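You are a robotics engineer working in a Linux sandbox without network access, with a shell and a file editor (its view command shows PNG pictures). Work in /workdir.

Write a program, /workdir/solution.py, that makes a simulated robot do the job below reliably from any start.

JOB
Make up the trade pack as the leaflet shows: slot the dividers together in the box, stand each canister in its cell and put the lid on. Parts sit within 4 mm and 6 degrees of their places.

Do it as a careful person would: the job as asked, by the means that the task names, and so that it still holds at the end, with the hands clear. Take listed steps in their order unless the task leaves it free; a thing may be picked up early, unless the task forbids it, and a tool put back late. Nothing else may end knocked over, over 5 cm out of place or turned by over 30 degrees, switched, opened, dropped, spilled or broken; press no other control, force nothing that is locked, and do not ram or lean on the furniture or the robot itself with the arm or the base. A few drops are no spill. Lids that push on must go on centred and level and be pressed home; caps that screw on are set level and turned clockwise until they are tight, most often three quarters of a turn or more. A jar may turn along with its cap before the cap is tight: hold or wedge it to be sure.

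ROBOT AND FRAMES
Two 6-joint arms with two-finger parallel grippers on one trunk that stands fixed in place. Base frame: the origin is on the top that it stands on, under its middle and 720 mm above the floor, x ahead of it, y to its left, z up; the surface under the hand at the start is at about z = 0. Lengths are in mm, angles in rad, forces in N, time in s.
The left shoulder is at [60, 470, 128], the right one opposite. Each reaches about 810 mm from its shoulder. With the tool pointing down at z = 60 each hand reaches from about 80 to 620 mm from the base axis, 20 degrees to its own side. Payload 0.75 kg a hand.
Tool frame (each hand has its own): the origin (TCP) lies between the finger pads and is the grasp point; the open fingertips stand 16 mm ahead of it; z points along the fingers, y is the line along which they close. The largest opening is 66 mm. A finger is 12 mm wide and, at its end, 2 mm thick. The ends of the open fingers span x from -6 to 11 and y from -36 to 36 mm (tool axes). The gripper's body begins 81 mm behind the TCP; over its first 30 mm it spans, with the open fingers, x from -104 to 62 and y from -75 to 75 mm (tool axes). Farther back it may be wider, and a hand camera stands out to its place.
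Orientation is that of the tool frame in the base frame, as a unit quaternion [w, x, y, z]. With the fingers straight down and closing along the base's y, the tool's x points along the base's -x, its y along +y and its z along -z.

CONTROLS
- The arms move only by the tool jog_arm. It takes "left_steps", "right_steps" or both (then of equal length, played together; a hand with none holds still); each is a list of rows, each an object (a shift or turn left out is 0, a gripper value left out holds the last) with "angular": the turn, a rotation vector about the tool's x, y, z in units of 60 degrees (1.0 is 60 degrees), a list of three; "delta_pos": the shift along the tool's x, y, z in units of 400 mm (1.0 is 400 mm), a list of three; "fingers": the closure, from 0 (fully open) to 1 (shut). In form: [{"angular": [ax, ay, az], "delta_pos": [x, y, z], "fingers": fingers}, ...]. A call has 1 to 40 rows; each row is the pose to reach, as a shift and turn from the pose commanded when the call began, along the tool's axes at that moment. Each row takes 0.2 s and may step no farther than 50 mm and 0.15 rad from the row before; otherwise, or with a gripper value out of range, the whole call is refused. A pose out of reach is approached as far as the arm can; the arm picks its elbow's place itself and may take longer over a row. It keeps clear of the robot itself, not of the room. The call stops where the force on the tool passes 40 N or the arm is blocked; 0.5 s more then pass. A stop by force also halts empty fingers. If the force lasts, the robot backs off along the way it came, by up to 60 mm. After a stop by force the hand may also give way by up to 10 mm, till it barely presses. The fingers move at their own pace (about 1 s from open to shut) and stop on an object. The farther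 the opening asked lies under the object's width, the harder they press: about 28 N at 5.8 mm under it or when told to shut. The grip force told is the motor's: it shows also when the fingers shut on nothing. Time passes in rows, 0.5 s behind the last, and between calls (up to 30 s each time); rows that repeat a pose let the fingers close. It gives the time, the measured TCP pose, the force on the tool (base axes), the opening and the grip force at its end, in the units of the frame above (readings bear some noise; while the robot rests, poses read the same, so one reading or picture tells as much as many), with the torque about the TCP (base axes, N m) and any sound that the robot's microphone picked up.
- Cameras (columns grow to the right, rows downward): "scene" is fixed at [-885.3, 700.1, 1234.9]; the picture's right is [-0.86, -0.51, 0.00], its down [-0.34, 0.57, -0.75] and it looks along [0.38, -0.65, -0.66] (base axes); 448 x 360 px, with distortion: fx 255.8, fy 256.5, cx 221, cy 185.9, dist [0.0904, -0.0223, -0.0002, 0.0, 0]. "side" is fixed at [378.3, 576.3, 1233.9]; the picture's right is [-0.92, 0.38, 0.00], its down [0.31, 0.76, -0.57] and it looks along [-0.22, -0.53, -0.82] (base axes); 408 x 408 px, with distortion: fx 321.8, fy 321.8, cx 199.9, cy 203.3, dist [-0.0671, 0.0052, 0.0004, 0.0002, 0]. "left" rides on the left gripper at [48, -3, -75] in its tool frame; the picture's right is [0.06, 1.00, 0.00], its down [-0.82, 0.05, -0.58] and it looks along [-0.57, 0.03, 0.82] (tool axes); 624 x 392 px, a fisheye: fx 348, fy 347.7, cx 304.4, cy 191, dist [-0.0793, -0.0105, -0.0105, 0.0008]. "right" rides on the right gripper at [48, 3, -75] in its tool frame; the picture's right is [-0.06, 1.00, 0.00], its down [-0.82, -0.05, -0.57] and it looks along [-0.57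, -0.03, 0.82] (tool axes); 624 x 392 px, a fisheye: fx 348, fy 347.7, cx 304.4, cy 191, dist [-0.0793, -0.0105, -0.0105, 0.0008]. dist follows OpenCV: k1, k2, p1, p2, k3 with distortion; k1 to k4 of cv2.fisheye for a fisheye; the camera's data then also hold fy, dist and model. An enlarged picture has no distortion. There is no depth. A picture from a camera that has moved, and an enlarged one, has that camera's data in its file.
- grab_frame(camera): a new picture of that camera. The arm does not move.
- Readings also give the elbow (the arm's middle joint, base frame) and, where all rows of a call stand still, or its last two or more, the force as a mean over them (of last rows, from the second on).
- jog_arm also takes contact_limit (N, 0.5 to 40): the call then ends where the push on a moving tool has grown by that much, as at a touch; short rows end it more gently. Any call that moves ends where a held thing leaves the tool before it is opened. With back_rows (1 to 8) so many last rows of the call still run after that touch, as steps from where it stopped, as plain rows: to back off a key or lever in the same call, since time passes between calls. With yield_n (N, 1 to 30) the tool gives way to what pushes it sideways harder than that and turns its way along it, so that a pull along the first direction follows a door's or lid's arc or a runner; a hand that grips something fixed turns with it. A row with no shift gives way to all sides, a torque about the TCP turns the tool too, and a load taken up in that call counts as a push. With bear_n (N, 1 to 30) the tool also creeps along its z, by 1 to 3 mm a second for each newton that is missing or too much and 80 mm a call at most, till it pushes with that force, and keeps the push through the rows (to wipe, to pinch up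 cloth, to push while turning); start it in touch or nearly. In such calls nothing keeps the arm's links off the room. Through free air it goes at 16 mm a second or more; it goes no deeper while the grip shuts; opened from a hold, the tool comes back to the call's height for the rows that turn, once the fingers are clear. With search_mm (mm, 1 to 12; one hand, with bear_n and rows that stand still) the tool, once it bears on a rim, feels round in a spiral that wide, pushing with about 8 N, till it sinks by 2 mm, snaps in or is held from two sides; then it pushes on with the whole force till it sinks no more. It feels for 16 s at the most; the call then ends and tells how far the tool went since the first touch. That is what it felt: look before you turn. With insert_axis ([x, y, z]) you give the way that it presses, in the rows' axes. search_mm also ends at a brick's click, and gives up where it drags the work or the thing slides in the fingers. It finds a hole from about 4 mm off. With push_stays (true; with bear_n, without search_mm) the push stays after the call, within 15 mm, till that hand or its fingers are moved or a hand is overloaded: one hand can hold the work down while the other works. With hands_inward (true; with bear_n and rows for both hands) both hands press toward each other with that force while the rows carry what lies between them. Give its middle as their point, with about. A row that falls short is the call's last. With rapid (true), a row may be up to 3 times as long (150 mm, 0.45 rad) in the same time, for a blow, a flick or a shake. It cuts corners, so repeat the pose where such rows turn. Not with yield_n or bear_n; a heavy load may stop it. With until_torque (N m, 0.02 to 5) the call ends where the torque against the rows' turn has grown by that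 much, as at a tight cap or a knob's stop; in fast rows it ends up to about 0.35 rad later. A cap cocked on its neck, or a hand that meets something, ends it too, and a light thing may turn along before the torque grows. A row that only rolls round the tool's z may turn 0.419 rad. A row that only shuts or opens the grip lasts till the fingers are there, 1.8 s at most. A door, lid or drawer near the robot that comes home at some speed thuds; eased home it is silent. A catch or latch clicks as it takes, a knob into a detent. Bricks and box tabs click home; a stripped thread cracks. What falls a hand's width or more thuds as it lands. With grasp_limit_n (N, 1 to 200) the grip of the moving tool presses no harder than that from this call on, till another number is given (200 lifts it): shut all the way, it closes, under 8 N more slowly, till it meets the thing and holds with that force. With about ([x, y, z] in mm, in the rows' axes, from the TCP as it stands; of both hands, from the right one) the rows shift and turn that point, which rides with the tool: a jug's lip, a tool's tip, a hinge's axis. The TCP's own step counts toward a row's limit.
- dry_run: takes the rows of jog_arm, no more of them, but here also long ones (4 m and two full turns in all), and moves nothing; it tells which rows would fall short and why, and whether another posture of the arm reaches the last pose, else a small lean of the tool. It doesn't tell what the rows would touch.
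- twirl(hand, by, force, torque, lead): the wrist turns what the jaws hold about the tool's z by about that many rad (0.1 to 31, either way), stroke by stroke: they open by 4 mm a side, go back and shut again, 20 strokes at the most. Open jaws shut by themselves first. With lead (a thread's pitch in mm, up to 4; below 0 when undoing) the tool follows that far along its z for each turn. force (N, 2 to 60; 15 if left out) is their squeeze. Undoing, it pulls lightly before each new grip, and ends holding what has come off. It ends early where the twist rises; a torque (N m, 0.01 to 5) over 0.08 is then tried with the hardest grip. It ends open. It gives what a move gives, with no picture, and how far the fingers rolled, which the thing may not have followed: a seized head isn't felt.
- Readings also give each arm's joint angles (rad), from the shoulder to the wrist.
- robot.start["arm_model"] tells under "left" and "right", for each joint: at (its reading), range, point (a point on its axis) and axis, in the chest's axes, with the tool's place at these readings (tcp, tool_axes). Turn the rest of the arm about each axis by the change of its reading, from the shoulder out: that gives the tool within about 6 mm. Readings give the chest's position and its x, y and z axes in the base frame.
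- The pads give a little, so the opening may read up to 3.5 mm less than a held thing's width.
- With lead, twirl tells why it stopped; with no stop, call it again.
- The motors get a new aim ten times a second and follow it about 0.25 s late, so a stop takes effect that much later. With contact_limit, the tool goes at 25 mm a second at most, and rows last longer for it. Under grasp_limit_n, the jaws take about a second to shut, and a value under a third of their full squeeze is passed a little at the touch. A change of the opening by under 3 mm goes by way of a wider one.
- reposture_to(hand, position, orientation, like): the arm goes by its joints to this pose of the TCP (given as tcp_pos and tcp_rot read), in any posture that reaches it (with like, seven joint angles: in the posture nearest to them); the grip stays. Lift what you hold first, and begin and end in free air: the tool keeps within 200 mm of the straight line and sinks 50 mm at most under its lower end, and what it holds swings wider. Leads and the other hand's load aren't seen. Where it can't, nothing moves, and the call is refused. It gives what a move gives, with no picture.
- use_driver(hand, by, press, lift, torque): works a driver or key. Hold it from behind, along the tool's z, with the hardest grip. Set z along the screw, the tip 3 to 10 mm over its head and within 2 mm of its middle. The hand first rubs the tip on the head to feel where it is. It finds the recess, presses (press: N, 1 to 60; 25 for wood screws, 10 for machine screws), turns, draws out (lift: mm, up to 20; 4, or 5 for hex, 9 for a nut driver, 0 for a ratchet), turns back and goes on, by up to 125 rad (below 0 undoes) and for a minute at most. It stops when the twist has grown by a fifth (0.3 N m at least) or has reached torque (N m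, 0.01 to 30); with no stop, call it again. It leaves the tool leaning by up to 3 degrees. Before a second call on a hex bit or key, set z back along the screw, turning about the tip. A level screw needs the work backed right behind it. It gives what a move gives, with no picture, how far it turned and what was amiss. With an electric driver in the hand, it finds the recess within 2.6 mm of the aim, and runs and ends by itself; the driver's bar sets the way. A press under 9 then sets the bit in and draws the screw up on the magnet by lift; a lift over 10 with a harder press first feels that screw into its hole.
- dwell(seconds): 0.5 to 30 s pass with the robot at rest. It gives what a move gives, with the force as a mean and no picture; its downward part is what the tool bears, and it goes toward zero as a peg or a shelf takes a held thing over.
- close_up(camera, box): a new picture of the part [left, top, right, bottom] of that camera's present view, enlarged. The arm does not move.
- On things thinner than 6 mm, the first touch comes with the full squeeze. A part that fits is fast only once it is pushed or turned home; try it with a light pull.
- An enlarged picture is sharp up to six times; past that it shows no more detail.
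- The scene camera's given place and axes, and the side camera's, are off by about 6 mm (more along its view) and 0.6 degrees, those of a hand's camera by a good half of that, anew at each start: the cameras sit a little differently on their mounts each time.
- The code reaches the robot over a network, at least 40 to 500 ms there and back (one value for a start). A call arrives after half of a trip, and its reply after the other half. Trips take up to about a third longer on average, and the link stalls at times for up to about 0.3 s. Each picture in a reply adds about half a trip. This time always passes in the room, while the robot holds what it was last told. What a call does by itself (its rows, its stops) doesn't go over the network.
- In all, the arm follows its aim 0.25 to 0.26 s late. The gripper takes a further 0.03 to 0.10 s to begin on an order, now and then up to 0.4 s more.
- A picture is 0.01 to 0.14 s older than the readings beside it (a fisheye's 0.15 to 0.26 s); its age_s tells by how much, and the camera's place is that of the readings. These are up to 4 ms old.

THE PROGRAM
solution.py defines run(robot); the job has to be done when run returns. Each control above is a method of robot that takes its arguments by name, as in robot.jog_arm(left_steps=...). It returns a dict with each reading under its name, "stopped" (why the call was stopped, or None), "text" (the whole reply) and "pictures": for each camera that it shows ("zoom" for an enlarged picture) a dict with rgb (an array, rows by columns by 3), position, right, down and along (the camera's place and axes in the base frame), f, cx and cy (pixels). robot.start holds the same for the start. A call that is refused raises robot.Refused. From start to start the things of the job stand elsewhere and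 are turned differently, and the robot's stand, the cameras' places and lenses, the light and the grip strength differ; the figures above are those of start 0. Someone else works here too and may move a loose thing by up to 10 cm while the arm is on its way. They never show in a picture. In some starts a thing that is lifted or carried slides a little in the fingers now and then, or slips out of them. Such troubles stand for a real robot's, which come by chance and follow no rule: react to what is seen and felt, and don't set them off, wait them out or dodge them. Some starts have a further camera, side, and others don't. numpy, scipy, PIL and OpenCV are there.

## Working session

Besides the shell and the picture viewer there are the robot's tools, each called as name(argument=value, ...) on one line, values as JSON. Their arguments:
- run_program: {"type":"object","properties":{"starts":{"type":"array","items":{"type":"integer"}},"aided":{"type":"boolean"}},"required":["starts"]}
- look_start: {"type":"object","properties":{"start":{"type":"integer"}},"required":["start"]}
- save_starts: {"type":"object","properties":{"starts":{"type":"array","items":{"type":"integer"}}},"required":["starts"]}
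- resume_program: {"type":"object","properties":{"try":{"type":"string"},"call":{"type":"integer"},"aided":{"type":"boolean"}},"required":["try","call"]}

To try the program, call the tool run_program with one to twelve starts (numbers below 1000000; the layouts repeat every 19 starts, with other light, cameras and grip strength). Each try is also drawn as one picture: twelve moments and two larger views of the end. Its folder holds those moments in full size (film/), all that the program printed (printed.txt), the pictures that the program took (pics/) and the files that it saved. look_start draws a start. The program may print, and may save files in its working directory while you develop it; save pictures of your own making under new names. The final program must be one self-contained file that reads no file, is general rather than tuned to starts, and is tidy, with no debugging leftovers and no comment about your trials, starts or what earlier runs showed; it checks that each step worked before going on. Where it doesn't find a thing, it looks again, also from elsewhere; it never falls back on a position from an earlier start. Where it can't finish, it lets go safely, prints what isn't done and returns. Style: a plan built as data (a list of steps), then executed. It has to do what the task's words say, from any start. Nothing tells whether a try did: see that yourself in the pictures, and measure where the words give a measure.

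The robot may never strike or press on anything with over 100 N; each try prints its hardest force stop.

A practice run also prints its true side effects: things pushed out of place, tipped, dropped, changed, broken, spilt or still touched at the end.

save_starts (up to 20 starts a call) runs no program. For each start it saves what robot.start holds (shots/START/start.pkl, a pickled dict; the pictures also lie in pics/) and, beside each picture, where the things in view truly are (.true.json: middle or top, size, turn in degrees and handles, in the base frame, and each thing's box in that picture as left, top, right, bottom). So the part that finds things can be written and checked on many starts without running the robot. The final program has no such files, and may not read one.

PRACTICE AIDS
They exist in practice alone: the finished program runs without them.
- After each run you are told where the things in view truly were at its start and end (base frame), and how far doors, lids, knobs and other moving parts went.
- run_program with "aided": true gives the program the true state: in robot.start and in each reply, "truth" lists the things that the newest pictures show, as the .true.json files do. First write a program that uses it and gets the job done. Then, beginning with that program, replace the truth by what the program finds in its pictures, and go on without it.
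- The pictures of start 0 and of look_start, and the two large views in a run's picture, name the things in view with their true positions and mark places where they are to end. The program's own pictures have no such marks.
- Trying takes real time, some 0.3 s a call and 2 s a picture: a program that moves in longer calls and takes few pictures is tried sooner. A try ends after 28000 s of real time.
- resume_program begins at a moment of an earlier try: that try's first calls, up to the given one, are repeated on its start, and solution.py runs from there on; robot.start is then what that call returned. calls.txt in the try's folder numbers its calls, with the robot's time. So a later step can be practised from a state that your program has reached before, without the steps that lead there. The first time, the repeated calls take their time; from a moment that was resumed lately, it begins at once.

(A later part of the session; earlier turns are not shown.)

```bash
cd /workdir && cat src/60_packer.py src/70_plan.py
```

```text
# ---------------------------------------------------------------- handling the things

# Where a part may be pinched, its width there, the opening to come with, and how far to lift it free.
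Grip = namedtuple("Grip", "points width opening lift")
# The arm, the tool's pose in the part's frame, and the part's poses before and after.
Handling = namedtuple("Handling", "arm grasp start goal")

GRIPS = {
    "box": Grip([(0, 45, 45), (0, -45, 45)], WALL, 24, 15),
    "long divider": Grip([(0, 0, 54)], CARD, 24, 28),
    "short divider": Grip([(-22, 0, 54), (22, 0, 54)], CARD, 24, 28),
    "lid": Grip([(0, 0, 71)], HANDLE[1], 30, 15),
    **{f"{colour} canister": Grip([(0, 0, 86)], 2 * RADIUS, 60, 15) for colour in ("red", "blue", "yellow")},
}
# Efforts: how far the fingers lean from the part's axis (degrees), and how far the arm may stretch (0 to 1).
EASY = [(0, 0.0), (10, 0.0), (20, 0.0)]
ANY = EASY + [(30, 0.0), (0, 0.6), (15, 0.6), (30, 0.6), (40, 0.3), (50, 0.3), (60, 0.3), (0, 1.0), (25, 1.0)]
TO_STAND_UP = [(lean, stretch) for stretch in (0.0, 0.8) for lean in (60, 75, 45, 90, -45)]
TO_TURN_ROUND = [(lean, stretch) for stretch in (0.0, 1.0) for lean in (-90, -75, 105, -105, -60, 120, -120, 135, -135)]
LYING_GRIP = (0, 0, 72)
HOVER = 50.0
TRIES = 6
LOOSE_SLACK = slack(2, 2)
SPARE_AREA = np.arange(120, 481, 30), np.arange(-420, 421, 30)
WORK_AREA = np.arange(170, 321, 20), np.arange(-80, 81, 20)


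def backed(T, distance):
    """The tool's pose, drawn back along its fingers."""
    return T @ pose((0, 0, -distance))


class Packer(Bench):
    """Picks things up, sets them down and fits them into the box."""

    def __init__(self, robot):
        super().__init__(robot)
        self.packed, self.grasps, self.setbacks = [], {}, 0

    # Choosing

    def best_of(self, arm, part, grasp, places, opening, rise, least, stretch):
        """The one of a part's poses at which the arm handles it with most ease, or None."""
        options = []
        for place in places:
            T = place @ grasp
            stops = [arm.solve(T, stretch / 3), *(arm.solve(U, stretch) for U in (backed(T, HOVER), raised(T, rise)))]
            if all(q is not None for q in stops):
                room = min(self.gap(arm, q, opening, without=[part], alone=True) for q in stops)
                if room >= least:
                    strain = abs(stops[0][3]) + 0.3 * stops[0][5] ** 2
                    options.append((strain - min(room, 15) / 4, place, stops))
        for _, place, (_, hovering, lifted) in sorted(options, key=lambda option: option[0]):
            if self.can_rise(arm, hovering, ()) and self.can_rise(arm, lifted, apply(inv(grasp), part.skin), part):
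                return place
        return None

    def can_rise(self, arm, q, load, *without):
        room = functools.partial(self.gap, arm, opening=OPEN, load=load, without=without, alone=True)
        return any(True for _ in self.ways_up(arm, q, room, load))

    def holds(self, part, efforts=ANY, place=None):
        """The ways to have hold of a part where it is, or if it stood at some place, the easiest first."""
        grip = GRIPS[part.name]
        if place is None and self.holder(part):
            yield Handling(self.holder(part), self.grasps[part], None, None)
            return
        place = part.pose_at_home if place is None else place
        points = grip.points if tilt_of(place) < 1 else [LYING_GRIP]
        for (lean, stretch), point, arm in itertools.product(efforts, points, self.free_arms(place[:3, 3], part)):
            R = pointing(0, lean * DEG)
            grasp = pose(point - R @ PAD, R)
            start = self.best_of(arm, part, grasp, part.twins(place), grip.opening, grip.lift, 4.0, stretch)
            if start is not None:
                yield Handling(arm, grasp, start, None)

    def holder(self, part):
        return next((arm for arm in self.arms if arm.held is part), None)

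    def handling(self, part, holds, goals, rise, stretch=0.0):
        """The first of the holds that also serves at one of the goals, or None."""
        for hold in holds:
            goal = self.best_of(hold.arm, part, hold.grasp, goals, GRIPS[part.name].width, rise, -1.0, stretch)
            if goal is not None:
                return hold._replace(goal=goal)
        return None

    def free_places(self, body, poses, room, without=()):
        """Those of some poses in which a body would have some room all round."""
        for other in self.scene + [arm.foot for arm in self.arms]:
            if other not in (*body.family, *without):
                poses = poses[body.gaps(poses, other) > room]
        return poses

    def overreach(self, T):
        """How far a pose lies beyond the easy reach of each hand."""
        return np.array([max(0.0, norm((T[:3, 3] - arm.kinematics.shoulder)[:2]) - 505) for arm in self.arms])

    # Single motions

    def close_in(self, arm, part, grasp, like):
        """Guides the fingers round a part by the hand's own camera, and shuts them on it."""
        grip = GRIPS[part.name]
        for distance in (28, 0, 0):
            view = self.look(arm)
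            if not self.locate([view], [part.carrier]):
                raise Trouble("it is not where it was")
            if distance:
                self.review(view, part.carrier)
            target = part.twin(part.pose_at_home, like) @ grasp
            if self.gap(arm, arm.kinematics.inverse(target), grip.opening, without=part.carrier.family, alone=True) < 0:
                raise Trouble("something has come in the way")
            arm.grip = grip.opening
            if norm((inv(target) @ arm.tool.pose)[:3, 3] / (2, 1, 3)) > 1 and not arm.move(backed(target, distance), 8):
                raise Trouble("the fingers met something")
        note("grasp error", to_twist(inv(target) @ arm.tool.pose) / (1, 1, 1, DEG, DEG, DEG))  #dev
        arm.set_grip(0.0)
        note("gripped", arm.opening)  #dev
        if not max(0.8, grip.width - 4.5) < arm.opening < grip.width + 2.5:
            arm.set_grip(grip.opening)
            raise Trouble("the fingers did not close on it")

    def pick_up(self, part, how):
        arm = how.arm
        if arm.held:
            return
        note("== pick", part.name, arm.side, part.centre, "lean", 180 - tilt_of(how.grasp) / DEG, yaw_of(how.start) / DEG, yaw_of(how.goal) / DEG)  #dev
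        self.approach(arm, [backed(how.start @ how.grasp, d) for d in (HOVER, 0)], OPEN)
        hover = arm.tool.pose
        try:
            self.close_in(arm, part, how.grasp, how.start)
        except Trouble:
            self.miss(part.carrier)
            arm.move(backed(arm.tool.pose, (inv(hover) @ arm.tool.pose)[2, 3]), 12)
            raise
        start = part.twin(part.pose_at_home, how.start)
        part.attach(arm.tool)
        part.local = inv(arm.tool.pose) @ start
        part.local = pose((0, -apply(part.local @ how.grasp, PAD)[1], 0)) @ part.local
        arm.held, arm.held_width, self.grasps[part] = part, arm.opening, how.grasp
        if not self.carry(arm, raised(start, GRIPS[part.name].lift)):
            raise Trouble("it did not come up")

    def carry(self, arm, goal, step=10.0, **options):
        """Moves the held part straight to a pose."""
        return arm.move(goal @ inv(arm.held.local), step, **options)

    def let_go(self, arm, carrier=None):
        part, arm.held = arm.held, None
        part.attach(carrier)
        arm.set_grip(GRIPS[part.name].width + 7)
        arm.move(backed(arm.tool.pose, HOVER), 12)

    def set_down(self, arm, place):
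        part = arm.held
        self.approach(arm, [raised(place, h) @ inv(part.local) for h in (30, 0)])
        self.locate([self.look(arm)], [part])
        self.carry(arm, raised(place, -2), 6, contact_limit=25)
        self.let_go(arm)
        part.local = pose((*part.pose[:2, 3], place[2, 3]), place[:3, :3])
        arm.set_grip(OPEN)
        if not self.locate([self.look(arm)], [part]):
            self.miss(part)
            raise Trouble("it does not stand where it was set down")

    def measure(self, arm, part, give=None):
        """The part's pose in the frame of its seat in the box, as both hands' cameras show it."""
        points = np.concatenate([apply(b.pose, b.corners) for b in (self.box, part)])
        if not self.locate([self.look(self.other(arm), points), self.look(arm)], [self.box, part], give):
            self.miss(self.box)
            raise Trouble("it, or the box, does not show where it should")
        miss = inv(self.box.pose @ part.seats[self.box]) @ part.pose
        note("  miss", to_twist(miss) / (1, 1, 1, DEG, DEG, DEG), "F", arm.force, "w", arm.opening)  #dev
        record("measure", part.name, part.pose, self.box.pose, part.seats[self.box], arm.side)  #dev
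        return to_twist(miss)

    def lower(self, arm, stages):
        """Lowers the held part onto its seat in the box, lining it up at each stage."""
        part, seat = arm.held, arm.held.seats[self.box]
        miss = self.measure(arm, part)
        for height, play in stages:
            for attempt in range(4):
                off = norm(miss[:2]) + abs(miss[5]) * part.reach * (part.period > 1) / 2
                if abs(miss[2] - height) < 7 and off < play + 0.15 * attempt and norm(miss[3:5]) < 2 * DEG:
                    break
                self.carry(arm, raised(self.box.pose @ seat, height), 8, contact_limit=25)
                miss = self.measure(arm, part)
                if miss[2] > height + 8:
                    raise Trouble("it caught on the way in")
        for press in (3, 6):
            self.carry(arm, raised(self.box.pose @ seat, -press), 8, contact_limit=25)
            miss = self.measure(arm, part)
            if miss[2] < 1.5:
                break
        if miss[2] > 10:
            raise Trouble("it does not go all the way in")

    def insert(self, arm, stages):
        part, seat = arm.held, arm.held.seats[self.box]
        if self.box in self.missing:
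            raise Trouble("the box is not where it was")
        self.approach(arm, [raised(self.box.pose @ seat, h) @ inv(part.local) for h in (stages[0][0], 0)])
        bearing = yaw_of(part.pose) + (np.pi / 4 if part is self.lid else np.pi / 2) + (0, 0.5, -0.5)[self.setbacks % 3]
        if not self.vantage(self.other(arm), apply(self.box.pose, (*seat[:2, 3] / 2, 70)), bearing):
            raise Trouble("the other hand gets no view of the box")
        top = arm.tool.pose[2, 3]
        try:
            self.lower(arm, stages)
        except Trouble:
            arm.move(raised(arm.tool.pose, max(0, top - arm.tool.pose[2, 3])), 10)
            raise
        self.let_go(arm, self.box)
        part.local = pose((*part.local[:2, 3], seat[2, 3]), seat[:3, :3])
        self.measure(arm, part, {part: LOOSE_SLACK})
        if not self.accept(part):
            raise Trouble("it does not sit in its place")

    def accept(self, part):
        """Counts a part as packed if it has been seen to sit in its place; tells whether it has."""
        if part.parent is self.box:
            miss = inv(part.seats[self.box]) @ part.twin(part.local, part.seats[self.box])
            if norm(apply(miss, part.middle) - part.middle) < 3.7 and norm(to_twist(miss)[3:]) < 5 * DEG:
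                part.home = part.seats[self.box]
                self.packed.append(part)
        return part in self.packed

    # Setbacks

    def trace(self, part):
        """Finds whether a part that has left the fingers is at one of its seats; if not, it is missing."""
        last = part.centre
        for carrier, seat in part.seats.items():
            part.attach(carrier)
            part.local = seat
            if norm((part.centre - last)[:2]) > 90:
                continue
            for view in self.glimpses(part.centre, yaw_of(part.pose) + np.array([45, 135, 0]) * DEG, 250):
                if self.locate([view], [carrier, part], {part: LOOSE_SLACK}):
                    part.home = seat if carrier is self.rack and part.local[2, 3] < seat[2, 3] + 4 else None
                    return
        part.attach(None)
        part.local = flat(*last[:2])
        self.miss(part)

    def stand_up(self, canister):
        """Tells a fallen canister's top from its foot by where its band lies, and stands it on the table."""
        ways, fits = (canister.local, canister.local @ pose((0, 0, CANISTER_TOP), turn((np.pi, 0, 0)))), []
        for view in self.glimpses(canister.centre, [yaw_of(canister.pose @ inv(LYING)) + np.pi / 2], 250):
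            for canister.local in ways:
                fit = Fit([view], [canister], self.scene, {canister: level(slack(8, 5, 3, 1), canister.pose)})
                fits.append((fit.closeness(), settled(canister.local, LYING)))
        note("ends", [f[0] for f in fits])  #dev
        canister.local = max(fits, key=lambda fit: fit[0], default=(0, ways[0]))[1]

        def handy(place):
            return any(self.holds(canister, TO_STAND_UP, place))

        ready = handy(canister.pose) or self.shift(canister, handy, TO_TURN_ROUND, LYING)
        if not (ready and self.shift(canister, efforts=TO_STAND_UP)):
            raise Trouble("it has fallen over where no hand can stand it up")

    def regroup(self):
        """Takes the hands out of the way, and looks for whatever is missing, has slipped out or is in doubt."""
        strays = [part for part in self.box.riders if part not in self.packed]
        for arm in self.arms:
            if arm.has_lost_hold:
                strays.append(arm.held)
                arm.held.attach(None)
                arm.held.local, arm.held = flat(*arm.held.centre[:2]), None
        if strays or self.missing:
            self.park_both()
        self.seek()
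        for part in strays:
            self.trace(part)

    def park_both(self):
        return all([self.park(arm) for arm in self.arms + self.arms[:1]][1:])

    def unload(self, but=None):
        for arm in self.arms:
            if arm.held and arm.held.name != but and not self.shift(arm.held):
                raise Trouble(f"there is no room to set the {arm.held.name} down")

    # Steps

    def shift(self, part, serves=lambda place: True, efforts=ANY, stance=UPRIGHT):
        """Moves a part to the nearest free place on the table that serves; tells whether there was one."""
        holds = list(itertools.islice(self.holds(part, efforts), 4))
        yaws = np.arange(0, part.period, 30 * DEG) if stance is UPRIGHT else np.arange(0, 360, 60) * DEG
        places = self.free_places(part, flats(grid(*SPARE_AREA, yaws)) @ stance, 32)
        costs = [norm((T - part.pose)[:2, 3]) + 5 * self.overreach(T).min() for T in places]
        for place in places[np.argsort(costs)[:300]]:
            how = self.handling(part, holds, part.twins(place), 30)
            if how and serves(place):
                self.pick_up(part, how)
                self.set_down(how.arm, how.goal)
                return True
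        return False

    def make_room(self, place, body):
        """Moves a body away from the place that the box is to have; tells whether it could."""
        back = self.box.pose @ inv(place)
        return self.shift(body, lambda T: body.gaps((back @ T)[None], self.box)[0] > 32)

    def bring_box(self):
        """Moves the box, and first what stands in the way, if it is too far from either hand."""
        self.seek()
        box, now = self.box, self.box.pose
        if box in self.missing:
            raise Trouble("the box is nowhere to be seen")
        loose = [b for b in self.things if b in (*self.canisters, self.lid)]
        places = self.free_places(box, flats(grid(*WORK_AREA, yaw_of(now) + np.arange(-80, 81, 20) * DEG)), 20, loose)
        crowding = np.transpose([box.gaps(places, body) < 18 for body in loose])
        in_the_way = [list(itertools.compress(loose, row)) for row in crowding]
        efforts = [40 + 0.1 * norm((T - now)[:3, 3]) + 8 * abs(yaw_of(inv(now) @ T)) for T in places]
        costs = [self.overreach(T).sum() + efforts[k] + 45 * len(in_the_way[k]) for k, T in enumerate(places)]
        for k in np.argsort(costs):
            if costs[k] >= self.overreach(now).sum():
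                return
            note("box to", places[k][:2, 3], yaw_of(places[k]) / DEG, costs[k], self.overreach(now), len(in_the_way[k]))  #dev
            if all(self.make_room(places[k], body) for body in in_the_way[k]):
                how = self.handling(box, self.holds(box), box.twins(places[k]), 30)
                if how:
                    self.pick_up(box, how)
                    self.set_down(how.arm, how.goal)
                    return

    def fit_part(self, name, place, stages):
        """Puts a part of this name at a place in the box."""
        self.seek()
        self.unload(but=name)
        seats = [flat(*place[:3], (place[3] + yaw) * DEG) for yaw in range(0, 360, 90 if "canister" in name else 180)]
        parts = [p for p in self.things if p.name == name and p not in self.packed]
        parts.sort(key=lambda p: norm(p.centre - self.box.centre))
        parts = [p for p in parts if self.holder(p) or p.parent is self.box] or parts
        if not parts or self.box in self.missing:
            raise Trouble("it, or the box, is nowhere to be seen")
        if self.accept(parts[0]):
            return
        if all(p.fallen for p in parts):
            self.stand_up(parts[0])
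        parts = [p for p in parts if not p.fallen]

        def way_in(part, place=None, efforts=EASY):
            goals = [self.box.pose @ seat for seat in seats]
            return self.handling(part, self.holds(part, efforts, place), goals, stages[0][0], efforts[-1][1] / 2)

        for efforts, rearrange in ((EASY, False), (EASY, True), (ANY, False)):
            for part in parts:
                if rearrange and "divider" in name:
                    self.bring_box()
                elif rearrange:
                    self.shift(part, functools.partial(way_in, part))
                how = way_in(part, None, efforts)
                if how:
                    part.seats[self.box] = inv(self.box.pose) @ how.goal
                    self.pick_up(part, how)
                    self.insert(how.arm, stages)
                    return
        raise Trouble("no hand can take it to its place")

    def stand_clear(self):
        self.unload()
        if not self.park_both():
            raise Trouble("there is no clear way")

    def carry_out(self, step):
        """Tries a step a few times; tells whether it is done."""
        for self.setbacks in range(TRIES):
            try:
                if self.setbacks:
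                    self.regroup()
                step.action(self, *step.details)
                return True
            except (Trouble, self.robot.Refused) as trouble:
                note("TROUBLE", trouble)  #dev
                print(f"Setback ({step.words}): {trouble}.")
        return False


# ---------------------------------------------------------------- the plan

Step = namedtuple("Step", "words action details")

CELL = 22.4

# Heights above its seat at which a part stops on the way down, each with how far it may be off there.
LONG_STAGES = ((76, 3), (61, 1), (40, 3))
SHORT_STAGES = ((80, 2.5), (61, 1), (40, 3), (18, 4))
CANISTER_STAGES = ((108, 3), (75, 1.3), (50, 4))
LID_STAGES = ((70, 2.5), (24, 1))


def fitting(words, name, place, stages):
    return Step(words, Packer.fit_part, (name, place, stages))


# In the leaflet's order. Places are x, y, z and yaw (degrees) in the box's frame, with x along its length.
PLAN = [
    Step("look the table over", Packer.survey, ()),
    Step("bring the box within reach of both hands", Packer.bring_box, ()),
    fitting("put the long divider in the box", "long divider", (0, 0, FLOOR, 0), LONG_STAGES),
    fitting("slot in the first short divider", "short divider", (CELL, 0, FLOOR, 90), SHORT_STAGES),
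    fitting("slot in the second short divider", "short divider", (-CELL, 0, FLOOR, 90), SHORT_STAGES),
    fitting("pack the first yellow canister", "yellow canister", (0, CELL, FLOOR, 45), CANISTER_STAGES),
    fitting("pack the second yellow canister", "yellow canister", (0, -CELL, FLOOR, 45), CANISTER_STAGES),
    fitting("pack the first red canister", "red canister", (2 * CELL, CELL, FLOOR, 45), CANISTER_STAGES),
    fitting("pack the second red canister", "red canister", (-2 * CELL, -CELL, FLOOR, 45), CANISTER_STAGES),
    fitting("pack the first blue canister", "blue canister", (-2 * CELL, CELL, FLOOR, 45), CANISTER_STAGES),
    fitting("pack the second blue canister", "blue canister", (2 * CELL, -CELL, FLOOR, 45), CANISTER_STAGES),
    fitting("put the lid on", "lid", (0, 0, LID_SEAT, 0), LID_STAGES),
    Step("take the hands clear", Packer.stand_clear, ()),
]


def run(robot):
    packer = Packer(robot)
    undone = list(PLAN)
    while undone and packer.carry_out(undone[0]):
        undone.pop(0)
    if len(undone) > 1 and packer.carry_out(undone[-1]):
        undone.pop()
    print(f"Not done: {'; '.join(step.words for step in undone)}." if undone else "The trade pack is made up.")
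```

```bash
cd /workdir && cat src/40_arm.py src/45_survey.py
```

```text
# ---------------------------------------------------------------- the robot

JOINTS = [0, 1, 3, 4, 5, 6]
OPEN = 66.0
PAD = np.array([3.0, 0.0, 8.0])
TOOL_SLACK = slack(2.5, 0.5)
SHOULDER_SAG = 3.5e-5
REST_LAG = np.array([0, 8.5, 3.5, 0, 0, 0]) / 1000
FRICTION_LAG = np.array([1.8, 12.8, 7.8, 2.0, 3.6, 2.4]) / 1000


class Trouble(Exception):
    """Something kept a step from going as planned."""


def make_finger(side):
    """A finger in the tool's frame, as it stands when shut."""
    mirror = np.array([1, side, 1])
    blade = [(-0.9, -0.2, 16), (7.5, -0.2, 16), (8.6, 1.2, 16), (-0.9, 1.5, 16), (18.45, 20.4, -30),
             (-22, 23, -30), (-22.05, 5.6, -42), (20, 5.6, -42), (-26, 26, -42), (20, 26, -42)]
    knuckle = grid((-26, 27), (9, 29), (-32, -48))
    root = grid((-24, 22), (7, 30), (-48, -81))
    lines = [((6.7, -0.22, 16), (-0.1, -0.27, 16)), ((9.9, 1.3, 13.2), (16.2, 15.3, -18.5)),
             ((-1.5, -0.1, 14.3), (-19.9, 5.0, -36.2))]
    solids = [Solid(np.array(corners) * mirror) for corners in (blade, knuckle, root)]
    return Body("finger", "black", solids, np.array(lines) * mirror, blur=1.2)


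def make_palm():
    blocks = [block((-28, 26), (-75, 75), (-97, -81)), block((-40, 14), (-30, 30), (-134, -97)),
              block((-104, -38), (-25, 25), (-138, -92)), block((26, 62), (-12, 12), (-102, -72))]
    return Body("palm", "black", blocks, blur=3.0)


def make_link(length):
    return Body("link", "black", [drum(38, -25, length + 25, 8)], blur=3.0)


def make_mast():
    pole = Solid(np.r_[circle(24, 100, 8), circle(24, 600, 8) + (-170, 0, 0)])
    return Body("mast", "black", [drum(50, 0, 110), pole], blur=3.0)


class Kinematics:
    """A six-joint arm whose last three axes meet in the wrist."""

    def __init__(self, start, side):
        model = start["arm_model"][side]
        chest = pose(start["chest position"], Rotation.from_matrix(np.transpose(start["chest axes"])).as_matrix())
        self.at = np.array(model["at"])[JOINTS]
        self.points = apply(chest, np.array(model["point"])[JOINTS])
        self.axes = unit(np.array(model["axis"])[JOINTS] @ chest[:3, :3].T)
        self.tool = chest @ pose(model["tcp"], Rotation.from_matrix(np.transpose(model["tool_axes"])).as_matrix())
        straight = np.r_[self.at[:3], 0, 0, 0]
        moves = self.moves(straight)
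        self.points = np.array([apply(T, p) for T, p in zip(moves, self.points)])
        self.axes = np.array([T[:3, :3] @ a for T, a in zip(moves, self.axes)])
        self.tool, self.at = moves[-1] @ self.tool, straight
        self.shoulder, elbow, wrist = self.points[[1, 2, 4]]
        self.lengths = norm(elbow - self.shoulder), norm(wrist - elbow)
        self.wrist_in_tool = apply(inv(self.tool), wrist)
        self.rest = self.triangle(wrist)
        self.wrist_axes = np.array([self.axes[3], self.axes[4], np.cross(self.axes[3], self.axes[4])]).T
        self.low, self.high = (np.array(model["range"])[JOINTS] + (0.13, -0.13)).T
        self.low[2:5], self.high[3] = (0.45, -1.7, 0.3), 1.7

    def moves(self, q):
        T, moves = np.eye(4), []
        for point, axis, angle in zip(self.points, self.axes, q - self.at):
            R = turn(axis * angle)
            T = T @ pose(point - R @ point, R)
            moves.append(T)
        return moves

    def forward(self, q):
        return self.moves(q)[-1] @ self.tool

    def bones(self, q):
        moves = self.moves(q)
        return apply(moves[2], self.points[2]), apply(moves[4], self.points[4]), moves[-1] @ self.tool

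    def triangle(self, wrist):
        (x, y, z), (a, b) = wrist - self.shoulder, self.lengths
        c = np.sqrt(x * x + y * y + z * z)
        rise = np.arctan2(z, np.hypot(x, y)) + np.arccos(np.clip((a * a + c * c - b * b) / (2 * a * c), -1, 1))
        bend = np.arccos(np.clip((c * c - a * a - b * b) / (2 * a * b), -1, 1))
        return np.array([np.arctan2(y, x) * np.sign(self.axes[0, 2]), -rise, bend])

    def inverse(self, T):
        q = self.at + np.r_[self.triangle(apply(T, self.wrist_in_tool)) - self.rest, 0, 0, 0]
        M = self.wrist_axes.T @ self.moves(q)[2][:3, :3].T @ T[:3, :3] @ self.tool[:3, :3].T @ self.wrist_axes
        q[3:] = np.arctan2(M[1, 0], -M[2, 0]), np.arccos(np.clip(M[0, 0], -1, 1)), np.arctan2(M[0, 1], M[0, 2])
        return q


class Arm:
    """One arm. Joint angles are true ones: the readings plus offsets that are learnt from the pictures."""

    def __init__(self, robot, side):
        self.robot, self.side = robot, side
        self.sign = 1 if side == "left" else -1
        self.kinematics = Kinematics(robot.start, side)
        self.offsets, self.trim, self.drag, self.lag = np.zeros(6), np.zeros(6), np.zeros(6), REST_LAG
        self.tool = Frame()
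        self.fingers, self.palm = [make_finger(s) for s in (1, -1)], make_palm()
        self.links = [make_link(length) for length in (*self.kinematics.lengths, 45)]
        self.foot = Body("foot", "black", [drum(110, 0, 22), drum(62, 0, 160)], blur=3.0)
        self.foot.local = flat(*self.kinematics.shoulder[:2])
        for body in (*self.fingers, self.palm):
            body.parent = self.tool
        self.finger_skin, self.palm_skin = skin(self.fingers[0].solids, 6), self.palm.skin
        self.held, self.held_width, self.grip = None, 0.0, OPEN
        self.gains, self.trimmed_at = np.ones(3), np.zeros(6)
        self.read(robot.start)
        self.command = self.kinematics.forward(self.angles - self.lag)
        self.lens = robot.start["pictures"][side]
        self.mount = inv(self.reading) @ pose(self.lens["position"], axes_of(self.lens))
        self.camera = Frame(self.mount, self.tool)

    @property
    def bodies(self):
        return [*self.fingers, self.palm, *self.links, self.foot]

    @property
    def q(self):
        return self.angles + self.offsets + self.trim

    @property
    def doubt(self):
        """How far the tool may be off: the less, the nearer it is to where it was last fitted to a view."""
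        return TOOL_SLACK * min(1.0, 0.4 + abs(self.angles - self.trimmed_at).max())

    @property
    def has_lost_hold(self):
        return self.held is not None and self.opening < max(self.held_width / 2, self.held_width - 12)

    def read(self, reply):
        w, x, y, z = reply[f"{self.side}_tcp_rot"]
        self.reading = pose(reply[f"{self.side}_tcp_pos"], Rotation.from_quat([x, y, z, w]).as_matrix())
        axes = self.kinematics.forward(np.array(reply[f"{self.side}_joint angles"])[JOINTS])[:3, :3]
        self.angles = self.kinematics.inverse(pose(self.reading[:3, 3], axes))
        self.opening = reply[f"{self.side}_grip_width"]
        self.force = np.array(reply[f"{self.side}_ft_force"])  #dev
        self.set_model(self.q, self.opening)

    def set_model(self, q, opening):
        elbow, wrist, self.tool.local = self.kinematics.bones(q)
        joints = [self.kinematics.shoulder, elbow, wrist, self.tool.local[:3, 3]]
        for link, a, b in zip(self.links, joints, joints[1:]):
            link.local = pose(a, Rotation.align_vectors([b - a], [(0, 0, 1)])[0].as_matrix())
        for finger, side in zip(self.fingers, (1, -1)):
            finger.local = pose((0, side * opening / 2, 0))

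    def solve(self, T, stretch=0.0):
        """The joint angles for a pose of the tool, or None.

        With stretch (0 to 1) the joints may come nearer to their limits, and the tool may tip to reach farther.
        """
        low, high = self.kinematics.low + self.offsets, self.kinematics.high + self.offsets
        axis = unit(np.cross(T[:3, 3] - self.kinematics.shoulder, (0, 0, 1)))
        for tip in np.arange(0, 20 * stretch + 0.1, 1.0) * DEG:
            q = self.kinematics.inverse(pose(T[:3, 3], turn(axis * tip) @ T[:3, :3]))
            if q[2] >= low[2]:
                break
        return q if np.minimum(q - low, high - q).min() >= -0.08 * stretch else None

    def points(self, q, opening, load=()):
        """Points on the fingers, the palm and a load, then along the links, with their radii."""
        elbow, wrist, T = self.kinematics.bones(q)
        finger = self.finger_skin + (0, opening / 2, 0)
        hand = apply(T, np.concatenate([finger, finger * (1, -1, 1), self.palm_skin, np.reshape(load, (-1, 3))]))
        links = np.r_[np.linspace(elbow, wrist, 9), np.linspace(wrist, apply(T, (0, 0, -150)), 3)]
        return np.r_[hand, links], np.r_[np.zeros(len(hand)), np.full(len(links), 40.0)]

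    def jog(self, poses, **options):
        """Commands poses in turn; tells whether all of them were carried out."""
        for first in range(0, len(poses), 40):
            twists = [to_twist(inv(self.command) @ T) for T in poses[first:first + 40]]
            rows = [{"delta_pos": (t[:3] / 400).tolist(), "angular": (t[3:] / (60 * DEG)).tolist(),
                     "fingers": float(1 - self.grip / OPEN)} for t in twists]
            reply = self.robot.jog_arm(**{f"{self.side}_steps": rows}, **options)
            self.read(reply)
            cut_short = reply["stopped"] or "out of reach" in reply["text"]
            self.command = self.reading if cut_short else self.command @ from_twist(twists[-1])
            if self.has_lost_hold:
                raise Trouble("it slipped out of the fingers")
            if cut_short:
                return False
        return True

    def paced(self, aims, step):
        """A pose for each row on the way through some joint angles, easing in and out, at most step mm apart."""
        legs = [np.linspace(a, b, 2 + int(abs(b - a).max() / 0.05))[1:] for a, b in zip(aims, aims[1:])]
        fine = np.concatenate([aims[:1], *legs])
        poses = [self.kinematics.forward(q) for q in fine]
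        twists = np.array([to_twist(inv(a) @ b) for a, b in zip(poses, poses[1:])])
        lengths = np.maximum(norm(twists[:, :3], axis=1) / step, norm(twists[:, 3:], axis=1) / 0.135)
        rows = np.r_[0, np.cumsum(lengths + 1e-9)]
        pace = np.ones(int(rows[-1]) + 1)
        if rows[-1] > 1.5:
            pace = np.r_[0.4, 0.8, np.ones(int(np.ceil(rows[-1] - 2.2))), 0.7, 0.3]
        marks = np.cumsum(pace) / pace.sum() * rows[-1]
        return [self.kinematics.forward(q) for q in np.transpose([np.interp(marks, rows, joint) for joint in fine.T])]

    def follow(self, path, step=35.0, **options):
        """Goes through a list of joint angles, allowing for how the joints sag, and drag behind their command."""
        def outreach(q):
            return norm(self.kinematics.bones(q)[1][:2] - self.kinematics.shoulder[:2])

        aims, before = [self.kinematics.inverse(self.command)], self.q
        for q in path:
            self.drag = np.clip(self.drag + (q - before) / (0.001 + 0.15 * FRICTION_LAG), -1, 1)
            allowance = FRICTION_LAG * self.drag - self.offsets - self.trim
            if len(aims) == 1:
                aims.append(before + allowance - self.lag)
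            self.lag = self.lag + SHOULDER_SAG * (outreach(q) - outreach(before)) * np.eye(6)[1]
            aims.append(q + allowance - self.lag)
            before = q
        poses = self.paced(aims, step)
        done = self.jog(poses + poses[-1:] * 2, **options)
        if done:
            self.lag = np.clip(self.lag + 0.4 * np.clip(self.q - path[-1], -0.015, 0.015), -0.05, 0.05)
        record('move', self.side, aims[0], aims[-1], self.angles, path[-1] - self.q, self.force)  #dev
        return done

    def line(self, start, goal):
        """Joint angles along a straight line of the tool, or None if part of it is out of reach."""
        count = 1 + int(norm(goal[:3, 3] - start[:3, 3]) / 20)
        path = [self.solve(between(start, goal, (k + 1) / count), 1.0) for k in range(count)]
        return None if any(q is None for q in path) else path

    def move(self, goal, step=20.0, **options):
        path = self.line(self.tool.pose, goal)
        if path is None:
            raise Trouble("it is out of reach")
        return self.follow(path, step, **options)

        self.grip = opening
        self.jog([self.command])

    def adopt(self):
        """Takes over the pose that a fit has given to the tool."""
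        self.trim = self.kinematics.inverse(self.tool.pose) - self.angles - self.offsets
        self.trimmed_at = self.angles


# ---------------------------------------------------------------- making sense of several views

OFFSET_SPREAD = np.array([0.5, 0.5, 0.7, 2.5, 2.5, 3.0]) * DEG
TABLE_SPOTS = grid(np.arange(-140, 800, 14), np.arange(-620, 620, 14))


class Ground:
    """A map of where bare table has been seen."""

    STEP, CORNER, SHAPE = 5, np.array([-300, -800]), (280, 320)

    def __init__(self, views):
        cells = grid(*map(np.arange, self.SHAPE), [0]).reshape(*self.SHAPE, 3) * self.STEP + (*self.CORNER, 0)
        self.bare = np.zeros(self.SHAPE, np.float32)
        for view in views:
            pixels = view.project(cells)
            shown = view.inside(pixels) & np.isinf(view.cover[view.cell_of(pixels)])
            bare = cv2.morphologyEx(View.sample(view.colours["table"], pixels) * shown, cv2.MORPH_OPEN, np.ones((3, 3)))
            self.bare = np.maximum(self.bare, bare)

    def at(self, points):
        cells = np.clip(np.round((points[..., :2] - self.CORNER) / self.STEP).astype(int), 0, np.array(self.SHAPE) - 1)
        return self.bare[cells[..., 0], cells[..., 1]]

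    def far_edge(self):
        rows = np.nonzero(self.bare.sum(1) * self.STEP > 300)[0]
        return self.CORNER[0] + self.STEP * rows.max(initial=0)

    def notch(self, length, width):
        """The pose of the rectangle, facing the robot, that hides the table and has table before and beside it."""
        across, deep = np.linspace(-length / 2 + 8, length / 2 - 8, 15), np.linspace(-width / 2 + 8, width / 2 - 30, 6)
        strips = [grid(across, -width / 2 - np.array([8, 25]), [0])]
        strips += [grid(side * (length / 2 + np.array([8, 25])), deep, [0]) for side in (1, -1)]
        places = grid(np.arange(300, 900, 20), np.arange(-440, 441, 20), np.arange(-126, -53, 6) * DEG)
        for _ in range(2):
            poses = flats(places)
            score = sum(self.at(apply_each(poses, s)).mean(1) for s in strips)
            best = places[np.argmax(score - 5 * self.at(apply_each(poses, grid(across, deep, [0]))).mean(1))]
            places = best + grid(*[np.arange(-5, 6)] * 3) * (4, 4, DEG)
        return flats(best[None])[0]


class Sighting:
    """Where a hand's camera saw a body, and how surely."""

    def __init__(self, view, body, scene, give):
        before = body.local
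        fit = Fit([view], body.family, scene, {body: give}, span=14)
        self.view, self.body, self.pose = view, body, body.pose
        self.seen = inv(view.pose) @ body.pose
        self.support, _, self.count = fit.support()
        self.root = np.linalg.cholesky(inv(4 * inv(fit.information) + np.diag(slack(1.0, 0.2) ** 2))).T
        body.local = before

    def error(self, camera, T):
        return self.root @ to_twist(inv(camera @ self.seen) @ self.body.twin(T, self.pose))


def calibrate(arms, views, sightings):
    """Finds the joints' offsets and the bodies' places that make the sightings agree."""
    bodies = list(dict.fromkeys(s.body for s in sightings))

    def errors(x, scale):
        for arm, offsets in zip(arms, x[:12].reshape(2, 6)):
            arm.offsets = offsets
        for view in views:
            view.local = view.arm.kinematics.forward(view.joints + view.arm.offsets) @ view.arm.camera.local
        for body, T in zip(bodies, flats(x[12:].reshape(-1, 3))):
            body.local = T
        misses = [s.error(s.view.pose, s.body.pose) for s in sightings]
        softened = [m * np.sqrt(np.log1p(m @ m / scale) * scale / (m @ m)) for m in misses]
        return np.concatenate([x[:12] / np.tile(OFFSET_SPREAD, 2), *softened])

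    x = np.concatenate([*(arm.offsets for arm in arms), *((*b.pose[:2, 3], yaw_of(b.pose)) for b in bodies)])
    units = np.r_[np.full(12, 0.003), np.tile((1, 1, 0.01), len(bodies))]
    for scale in (400, 10):
        x = least_squares(errors, x, x_scale=units, max_nfev=12, args=(scale,)).x
    errors(x, scale)


def open_spots(spots, scene):
    """Those of the spots on the table on which nothing stands."""
    points = np.c_[spots, np.full(len(spots), 2.0)]
    return spots[np.min([b.distance(points) for b in scene], 0) > 8]


def settled(T, stance):
    """The pose near T in which a body rests on the table in this stance."""
    return flat(*T[:2, 3], stance[2, 3], yaw_of(T @ inv(stance))) @ pose(rotation=stance[:3, :3])


def find(body, views, scene, spots=TABLE_SPOTS, stances=(UPRIGHT,)):
    """Sets a body where the views show it on the table; tells whether they do."""
    scene = [b for b in scene if b not in body.family]
    before, search, finds = body.local, Search(views, body, scene), []
    for stance in stances:
        last = [settled(before, stance)] if abs(tilt_of(before) - tilt_of(stance)) < 0.1 else []
        for body.local in itertools.chain(search.candidates(open_spots(spots, scene), 4, stance), last):
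            fit = Fit(views, body.family, scene + body.family, {body: level(slack(15, 6, 3, 1), stance)}, span=14)
            (support, worst, count), agreement = fit.support(), search.agreement(body.pose)
            note("find", body.name, body.centre, support, worst, count, agreement, fit.closeness())  #dev
            if support > 0.5 and worst > 0.3 and count > 15 and agreement > min(0.5, 1.15 - support):
                finds.append((support + agreement, settled(body.local, stance)))
                break
    body.local = max(finds, key=lambda found: found[0])[1] if finds else before
    return bool(finds)


def landmarks(bodies, views, scene):
    """Sightings of some bodies that have no double, found view by view, as the views do not agree yet."""
    sightings, spots = [], open_spots(TABLE_SPOTS, scene)
    for body in bodies:
        seen = []
        for view in views:
            search = Search([view], body, scene)
            for body.local in search.candidates(spots, 2):
                sighting = Sighting(view, body, scene + body.family, slack(20, 5))
                if sighting.support > 0.72 and sighting.count > 20 and search.agreement(sighting.pose) > 0.7:
                    seen.append(sighting)
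                    break
        groups = [[s for s in seen if norm(s.pose[:3, 3] - other.pose[:3, 3]) < 90] for other in seen]
        if groups:
            group = max(groups, key=lambda g: sum((s.support - 0.7) * np.sqrt(s.count) for s in g))
            body.local = max(group, key=lambda s: s.count).pose
            sightings += group
    return sightings
```

```bash
cd /workdir && cat build.py && cat fake.py && cat ed.py && cat src/20_shapes.py
```

```text
import glob,sys
src=''.join(open(f).read() for f in sorted(glob.glob('/workdir/src/[0-8]*.py')))
if sys.argv[1:]!=['final']:
    for a in sys.argv[1:]: src+='\n\n'+open(a).read()
    src+='\n\n'+open('/workdir/wrap.py').read()
else: src=''.join(l for l in src.splitlines(True) if not l.rstrip().endswith('#dev'))
open('/workdir/solution.py','w').write(src);compile(src,'s','exec');print(len(src.split('\n')),'lines')
# offline planner test: perfect robot, no vision. usage: fake.py seeds... (seed<19: true layout, else random)
from dev import *
import dev
class Fake:
    class Refused(Exception): pass
    def __init__(s,st):
        s.start=st;s.K={h:Kinematics(st,h) for h in ('left','right')};s.rows=0;s.calls=0;s.r=dict(st);s.P=None
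        s.C={h:s.K[h].forward(np.array(st[h+'_joint angles'])[JOINTS]-REST_LAG) for h in s.K}
    def jog_arm(s,**kw):
        h='left' if 'left_steps' in kw else 'right';prev=np.eye(4);s.calls+=1
        for row in kw[h+'_steps']:
            T=from_twist(np.r_[np.array(row['delta_pos'])*400,np.array(row['angular'])*60*DEG]);d=to_twist(inv(prev)@T);prev=T;s.rows+=1
            assert norm(d[:3])<=50 and norm(d[3:])<=.15,d
        s.C[h]=s.C[h]@T;a=[a for a in s.P.arms if a.side==h][0];q=s.K[h].inverse(s.C[h])+a.lag-FRICTION_LAG*a.drag;T=s.K[h].forward(q);x=Rotation.from_matrix(T[:3,:3]).as_quat()
        w=66*(1-row['fingers'])
        if w<1: w=GRIPS[(a.held or min([b for b in s.P.things if b.name!='rack'],key=lambda b:b.distance(apply(T,PAD)))).name].width
        s.r.update({h+'_tcp_pos':T[:3,3],h+'_tcp_rot':x[[3,0,1,2]],h+'_joint angles':np.insert(q,2,0),h+'_grip_width':w,'stopped':None,'text':''});return s.r
    def dwell(s,**kw): return s.r
class Blind(Packer):
    def look(s,*a): return None
    def locate(s,v,bodies,*a,**k):
        for b in bodies:
            if b is not s.box and s.box in bodies: b.local=b.local@pose((0,0,max(0,(42.7 if b is s.lid else 4)-b.pose[2,3])))
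        return True
    def review(s,*a): pass
def layout(seed,P):
    rng=np.random.default_rng(seed);TB=true_bodies(truth(seed%19));put=lambda b,T:setattr(b,'local',T)
    lf=[b for b in TB if b.name=='leaflet'];P.leaflet.local=lf[0].local if lf else flat(*{2:(545,-8),3:(555,7)}[seed%19],0,-92*DEG)
    P.fixtures=[P.mast,P.leaflet,make_wall(apply(P.leaflet.pose,P.leaflet.corners)[:,0].max())];P.missing=[]
    for b in [P.box,P.rack,P.lid,*P.canisters]:
        t=next(t for t in TB if t.name==b.name);TB.remove(t);b.local=t.local
    if seed>=19:
        for b in [P.box,P.rack,P.lid,*P.canisters]*2:
            for _ in range(30):
                T=flat(*(b.pose[:2,3]+rng.normal(0,30,2)),0,yaw_of(b.pose)+rng.normal(0,.15 if b is P.rack else 1))
                d=[norm((T[:3,3]-a.kinematics.shoulder)[:2]) for a in P.arms]
                if min(d)<(595 if b not in (P.box,P.rack) else 550 if b is P.box else 470) and min(d)>150 and T[0,3]>-40 and all(b.gaps(T[None],o)[0]>25 for o in P.scene+[a.foot for a in P.arms] if o not in b.family): b.local=T;break
if __name__=='__main__':
  for seed in map(int,sys.argv[1:]):
    R=Fake(start(seed%19));P=R.P=Blind(R);layout(seed,P);N=[];dev.note=lambda *a:N.append(a);t=time.time()
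    for a in P.arms: a.follow([posture(a,*PARK)])
    res='ok'
    for st in PLAN:
        if st.action in (getattr(Packer,'survey'),): continue
        try: st.action(P,*st.details)
        except Trouble as e: res=f'FAIL {st.words}: {e}';break
    print(seed,res,f'{time.time()-t:.0f}s rows {R.rows} box',P.box.pose[:2,3].round(),round(yaw_of(P.box.pose)/DEG),' '.join(f'{n[1][:2]}{n[2][0].upper()}{round(n[5]) or ""}' for n in N if n[0]=='== pick'),flush=True)
def sub(f,a,b):
    s=open(f).read();assert s.count(a)==1,(f,a,s.count(a));open(f,'w').write(s.replace(a,b))
def between(f,a,b,new):
    s=open(f).read();i=s.index(a);j=s.index(b,i) if b else len(s);open(f,'w').write(s[:i]+new+s[j:])
G,SH,V,A,SU,B,P,PL=['/workdir/src/'+n+'.py' for n in '10_geometry 20_shapes 30_vision 40_arm 45_survey 50_bench 60_packer 70_plan'.split()]


# ---------------------------------------------------------------- the things' shapes

BOX = (137.6, 92.6, 58.0)
WALL = 2.5
FLOOR = 4.0
LID = (145.6, 100.6, 57.8)
LID_SEAT = 42.7
HANDLE = (50.0, 6.0, 84.0)
LABEL = (101.0, 11.7, 44.3)
RACK = (150.0, 120.0, 24.0)
RACK_FLOOR = 6.0
PITCH = 45.0
LONG, SHORT, CARD, DIVIDER_TOP = 131.0, 86.0, 3.0, 68.0
RACK_SLOTS = ((LONG, PITCH), (SHORT, 0.0), (SHORT, -PITCH))
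RADIUS, CANISTER_TOP, BAND = 19.0, 94.0, (29.2, 60.2)
LEAFLET = (420.0, 193.0, 265.0)
LEAFLET_RIDGE = 35.0
UPRIGHT, LYING = pose(), pose((-CANISTER_TOP / 2, 0, RADIUS), turn((0, np.pi / 2, 0)))


def loop(points):
    return list(zip(points, np.roll(points, -1, 0)))


def rectangle(length, width, z):
    return np.array([(i * length / 2, j * width / 2, z) for i, j in ((1, 1), (-1, 1), (-1, -1), (1, -1))])


def cuboid_lines(length, width, height):
    foot, top = rectangle(length, width, 0), rectangle(length, width, height)
    return loop(foot) + loop(top) + list(zip(foot, top))


def cuboid(length, width, top, bottom=0.0):
    return Solid(np.r_[rectangle(length, width, bottom), rectangle(length, width, top)])


def spread(lines, step):
    """Points along lines, with the lines' directions."""
    points, directions = [np.zeros((0, 3))], [np.zeros((0, 3))]
    for a, b in np.asarray(lines, float):
        count = max(1, round(norm(b - a) / step))
        points.append(a + np.outer((np.arange(count) + 0.5) / count, b - a))
        directions.append(np.tile(unit(b - a), (count, 1)))
    return np.concatenate(points), np.concatenate(directions)


def skin(solids, step):
    """Points all over the edges of some solids."""
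    lines = []
    for solid in solids:
        on_face = abs(solid.corners @ solid.normals.T + solid.offsets) < 0.02
        lines += [(solid.corners[i], solid.corners[j]) for i, j in itertools.combinations(range(len(on_face)), 2)
                  if (on_face[i] & on_face[j]).sum() >= 2]
    points = np.concatenate([s.corners for s in solids] + [spread(lines, step)[0]])
    return points[np.unique(np.round(points / (step / 2)), axis=0, return_index=True)[1]]


def patch(corner, u, v, step=11.0):
    """Rows of a point and its piece of area (a vector along u x v), all over a parallelogram."""
    shares = grid(*[(np.arange(n) + 0.5) / n for n in (max(1, round(norm(side) / step)) for side in (u, v))])
    return np.c_[corner + shares @ np.array([u, v]), np.tile(np.cross(u, v) / len(shares), (len(shares), 1))]


def side_patches(ring, height):
    return np.concatenate([patch(a, b - a, (0, 0, height)) for a, b in loop(ring)])


def cuboid_patches(length, width, height):
    top = patch((-length / 2, -width / 2, height), (length, 0, 0), (0, width, 0))
    return np.r_[side_patches(rectangle(length, width, 0), height), top]


class Body(Frame):
    """A rigid thing with its origin under its middle.

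    Its solids hide and obstruct, its lines show as edges, and its patches are what it is found by.
    It looks the same again when turned by its period. Its stances are the ways it can rest on the table,
    and its seats are its places in the bodies that may carry it.
    """

    stances = (UPRIGHT,)

    def __init__(self, name, colour, solids, lines=(), patches=(), period=np.pi, blur=0.0):
        super().__init__()
        self.name, self.colour, self.solids, self.lines, self.blur = name, colour, solids, lines, blur
        self.corners = np.concatenate([s.corners for s in solids])
        self.middle = (self.corners.min(0) + self.corners.max(0)) / 2
        self.reach = norm(self.corners - self.middle, axis=1).max()
        self.patches, self.period, self.riders, self.seats = patches, period, [], {}

    @property
    def centre(self):
        return apply(self.pose, self.middle)

    def skin(self):
        return skin(self.solids, 16)

    @property
    def family(self):
        return [self, *self.riders]

    @property
    def fallen(self):
        return self.parent is None and tilt_of(self.local) > 1

    @property
    def carrier(self):
        return self.parent if isinstance(self.parent, Body) else self

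    def attach(self, parent):
        if isinstance(self.parent, Body):
            self.parent.riders.remove(self)
        super().attach(parent)
        if isinstance(parent, Body):
            parent.riders.append(self)

    def twins(self, T):
        """The poses in which the body looks as it does at T."""
        return [T @ flat(yaw=yaw) for yaw in np.arange(0, 359 * DEG, max(self.period, 15 * DEG))]

    def twin(self, T, like):
        """The twin of T that is turned most like another pose."""
        yaw = yaw_of(inv(T) @ like)
        return T @ flat(yaw=yaw - wrap(yaw, self.period))

    def edges(self, eye, step):
        return spread(self.lines, step)

    def depth(self, origin, rays, grow=0.0):
        back = inv(self.pose)
        origin, rays = apply(back, origin), rays @ back[:3, :3].T
        depth = np.full(len(rays), np.inf)
        near = norm(np.cross(rays, self.middle - origin), axis=1) < self.reach + 2 * abs(grow)
        if near.any():
            depth[near] = np.min([s.depth(origin, rays[near], grow) for s in self.solids], 0)
        return depth

    def distance(self, points):
        points = apply(inv(self.pose), points)
        return np.min([s.distance(points) for s in self.solids], 0)

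    def gaps(self, poses, other):
        """How far the body would be from another in each of some poses."""
        hull = Solid(self.corners)
        inward = hull.distance(apply_each(inv(poses) @ other.pose, other.corners)).min(1, initial=np.inf)
        return np.minimum(other.distance(apply_each(poses, self.skin)).min(1, initial=np.inf), inward)


class Canister(Body):
    stances = (UPRIGHT, LYING)

    def __init__(self, colour):
        top = patch((-RADIUS, -RADIUS, CANISTER_TOP), (2 * RADIUS, 0, 0), (0, 2 * RADIUS, 0), 6)
        patches = np.r_[top[norm(top[:, :2], axis=1) < RADIUS], side_patches(circle(RADIUS, 0, 16), BAND[0]),
                        side_patches(circle(RADIUS, BAND[1], 16), CANISTER_TOP - BAND[1])]
        super().__init__(f"{colour} canister", colour, [drum(RADIUS, 0, CANISTER_TOP, 20)], (), patches, 1e-3)

    def edges(self, eye, step):
        heading = np.arctan2(eye[1], eye[0])
        half = np.arccos(min(1.0, RADIUS / max(norm(eye[:2]), 1e-6)))
        sides = [RADIUS * np.array([np.cos(a), np.sin(a)]) for a in (heading - half, heading + half) if half]
        points, directions = spread([((*s, 3), (*s, CANISTER_TOP - 3)) for s in sides], step)
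        count = max(12, round(2 * np.pi * RADIUS / step))
        rings = np.concatenate([circle(RADIUS, z, count) for z in (1.0, *BAND, CANISTER_TOP)])
        return np.r_[points, rings], np.r_[directions, unit(np.cross((0, 0, 1), rings))]


def make_box():
    x, y, z = BOX[0] / 2, BOX[1] / 2, BOX[2]
    walls = [block((-x, x), (s * y, s * (y - WALL)), (0, z)) for s in (1, -1)]
    walls += [block((s * x, s * (x - WALL)), (-y, y), (0, z)) for s in (1, -1)]
    lines = cuboid_lines(*BOX) + loop(rectangle(BOX[0] - 2 * WALL, BOX[1] - 2 * WALL, z))
    return Body("box", "brown", walls + [cuboid(*BOX[:2], FLOOR)], lines, cuboid_patches(*BOX))


def make_lid():
    patches = cuboid_patches(*LID)
    label = (abs(patches[:, 0]) < LABEL[0] / 2) & (patches[:, 2] > LABEL[1]) & (patches[:, 2] < LABEL[2])
    handle = Solid(np.r_[rectangle(*HANDLE[:2], LID[2]), rectangle(HANDLE[0] - 12, *HANDLE[1:])])
    return Body("lid", "green", [cuboid(*LID), handle], cuboid_lines(*LID), patches[~label])


def make_rack():
    rack = Body("rack", "brown", [cuboid(*RACK)], cuboid_lines(*RACK), cuboid_patches(*RACK))
    for length, y in RACK_SLOTS:
        divider = make_divider(length)
        divider.local = flat(0, y, RACK_FLOOR)
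        divider.attach(rack)
        divider.home = divider.seats[rack] = divider.local
    return rack


def make_divider(length):
    size = (length, CARD, DIVIDER_TOP)
    name = "long divider" if length == LONG else "short divider"
    return Body(name, "white", [cuboid(*size)], cuboid_lines(*size), cuboid_patches(*size))


def make_leaflet():
    foot = rectangle(*LEAFLET[:2], 0)
    ridge = np.c_[foot[:, 0], np.full(4, LEAFLET_RIDGE), np.full(4, LEAFLET[2])]
    lines = [(foot[2], foot[3]), (ridge[2], ridge[3])] + list(zip(foot, ridge))
    return Body("leaflet", "white", [Solid(np.r_[foot, ridge[:2]])], lines)


def make_wall(x):
    """The wall behind the table, with the sill that stands out from it."""
    span = (-900, 900)
    return Body("wall", "grey", [block((x, x + 200), span, (0, 900)), block((x - 55, x), span, (250, 320))])
```

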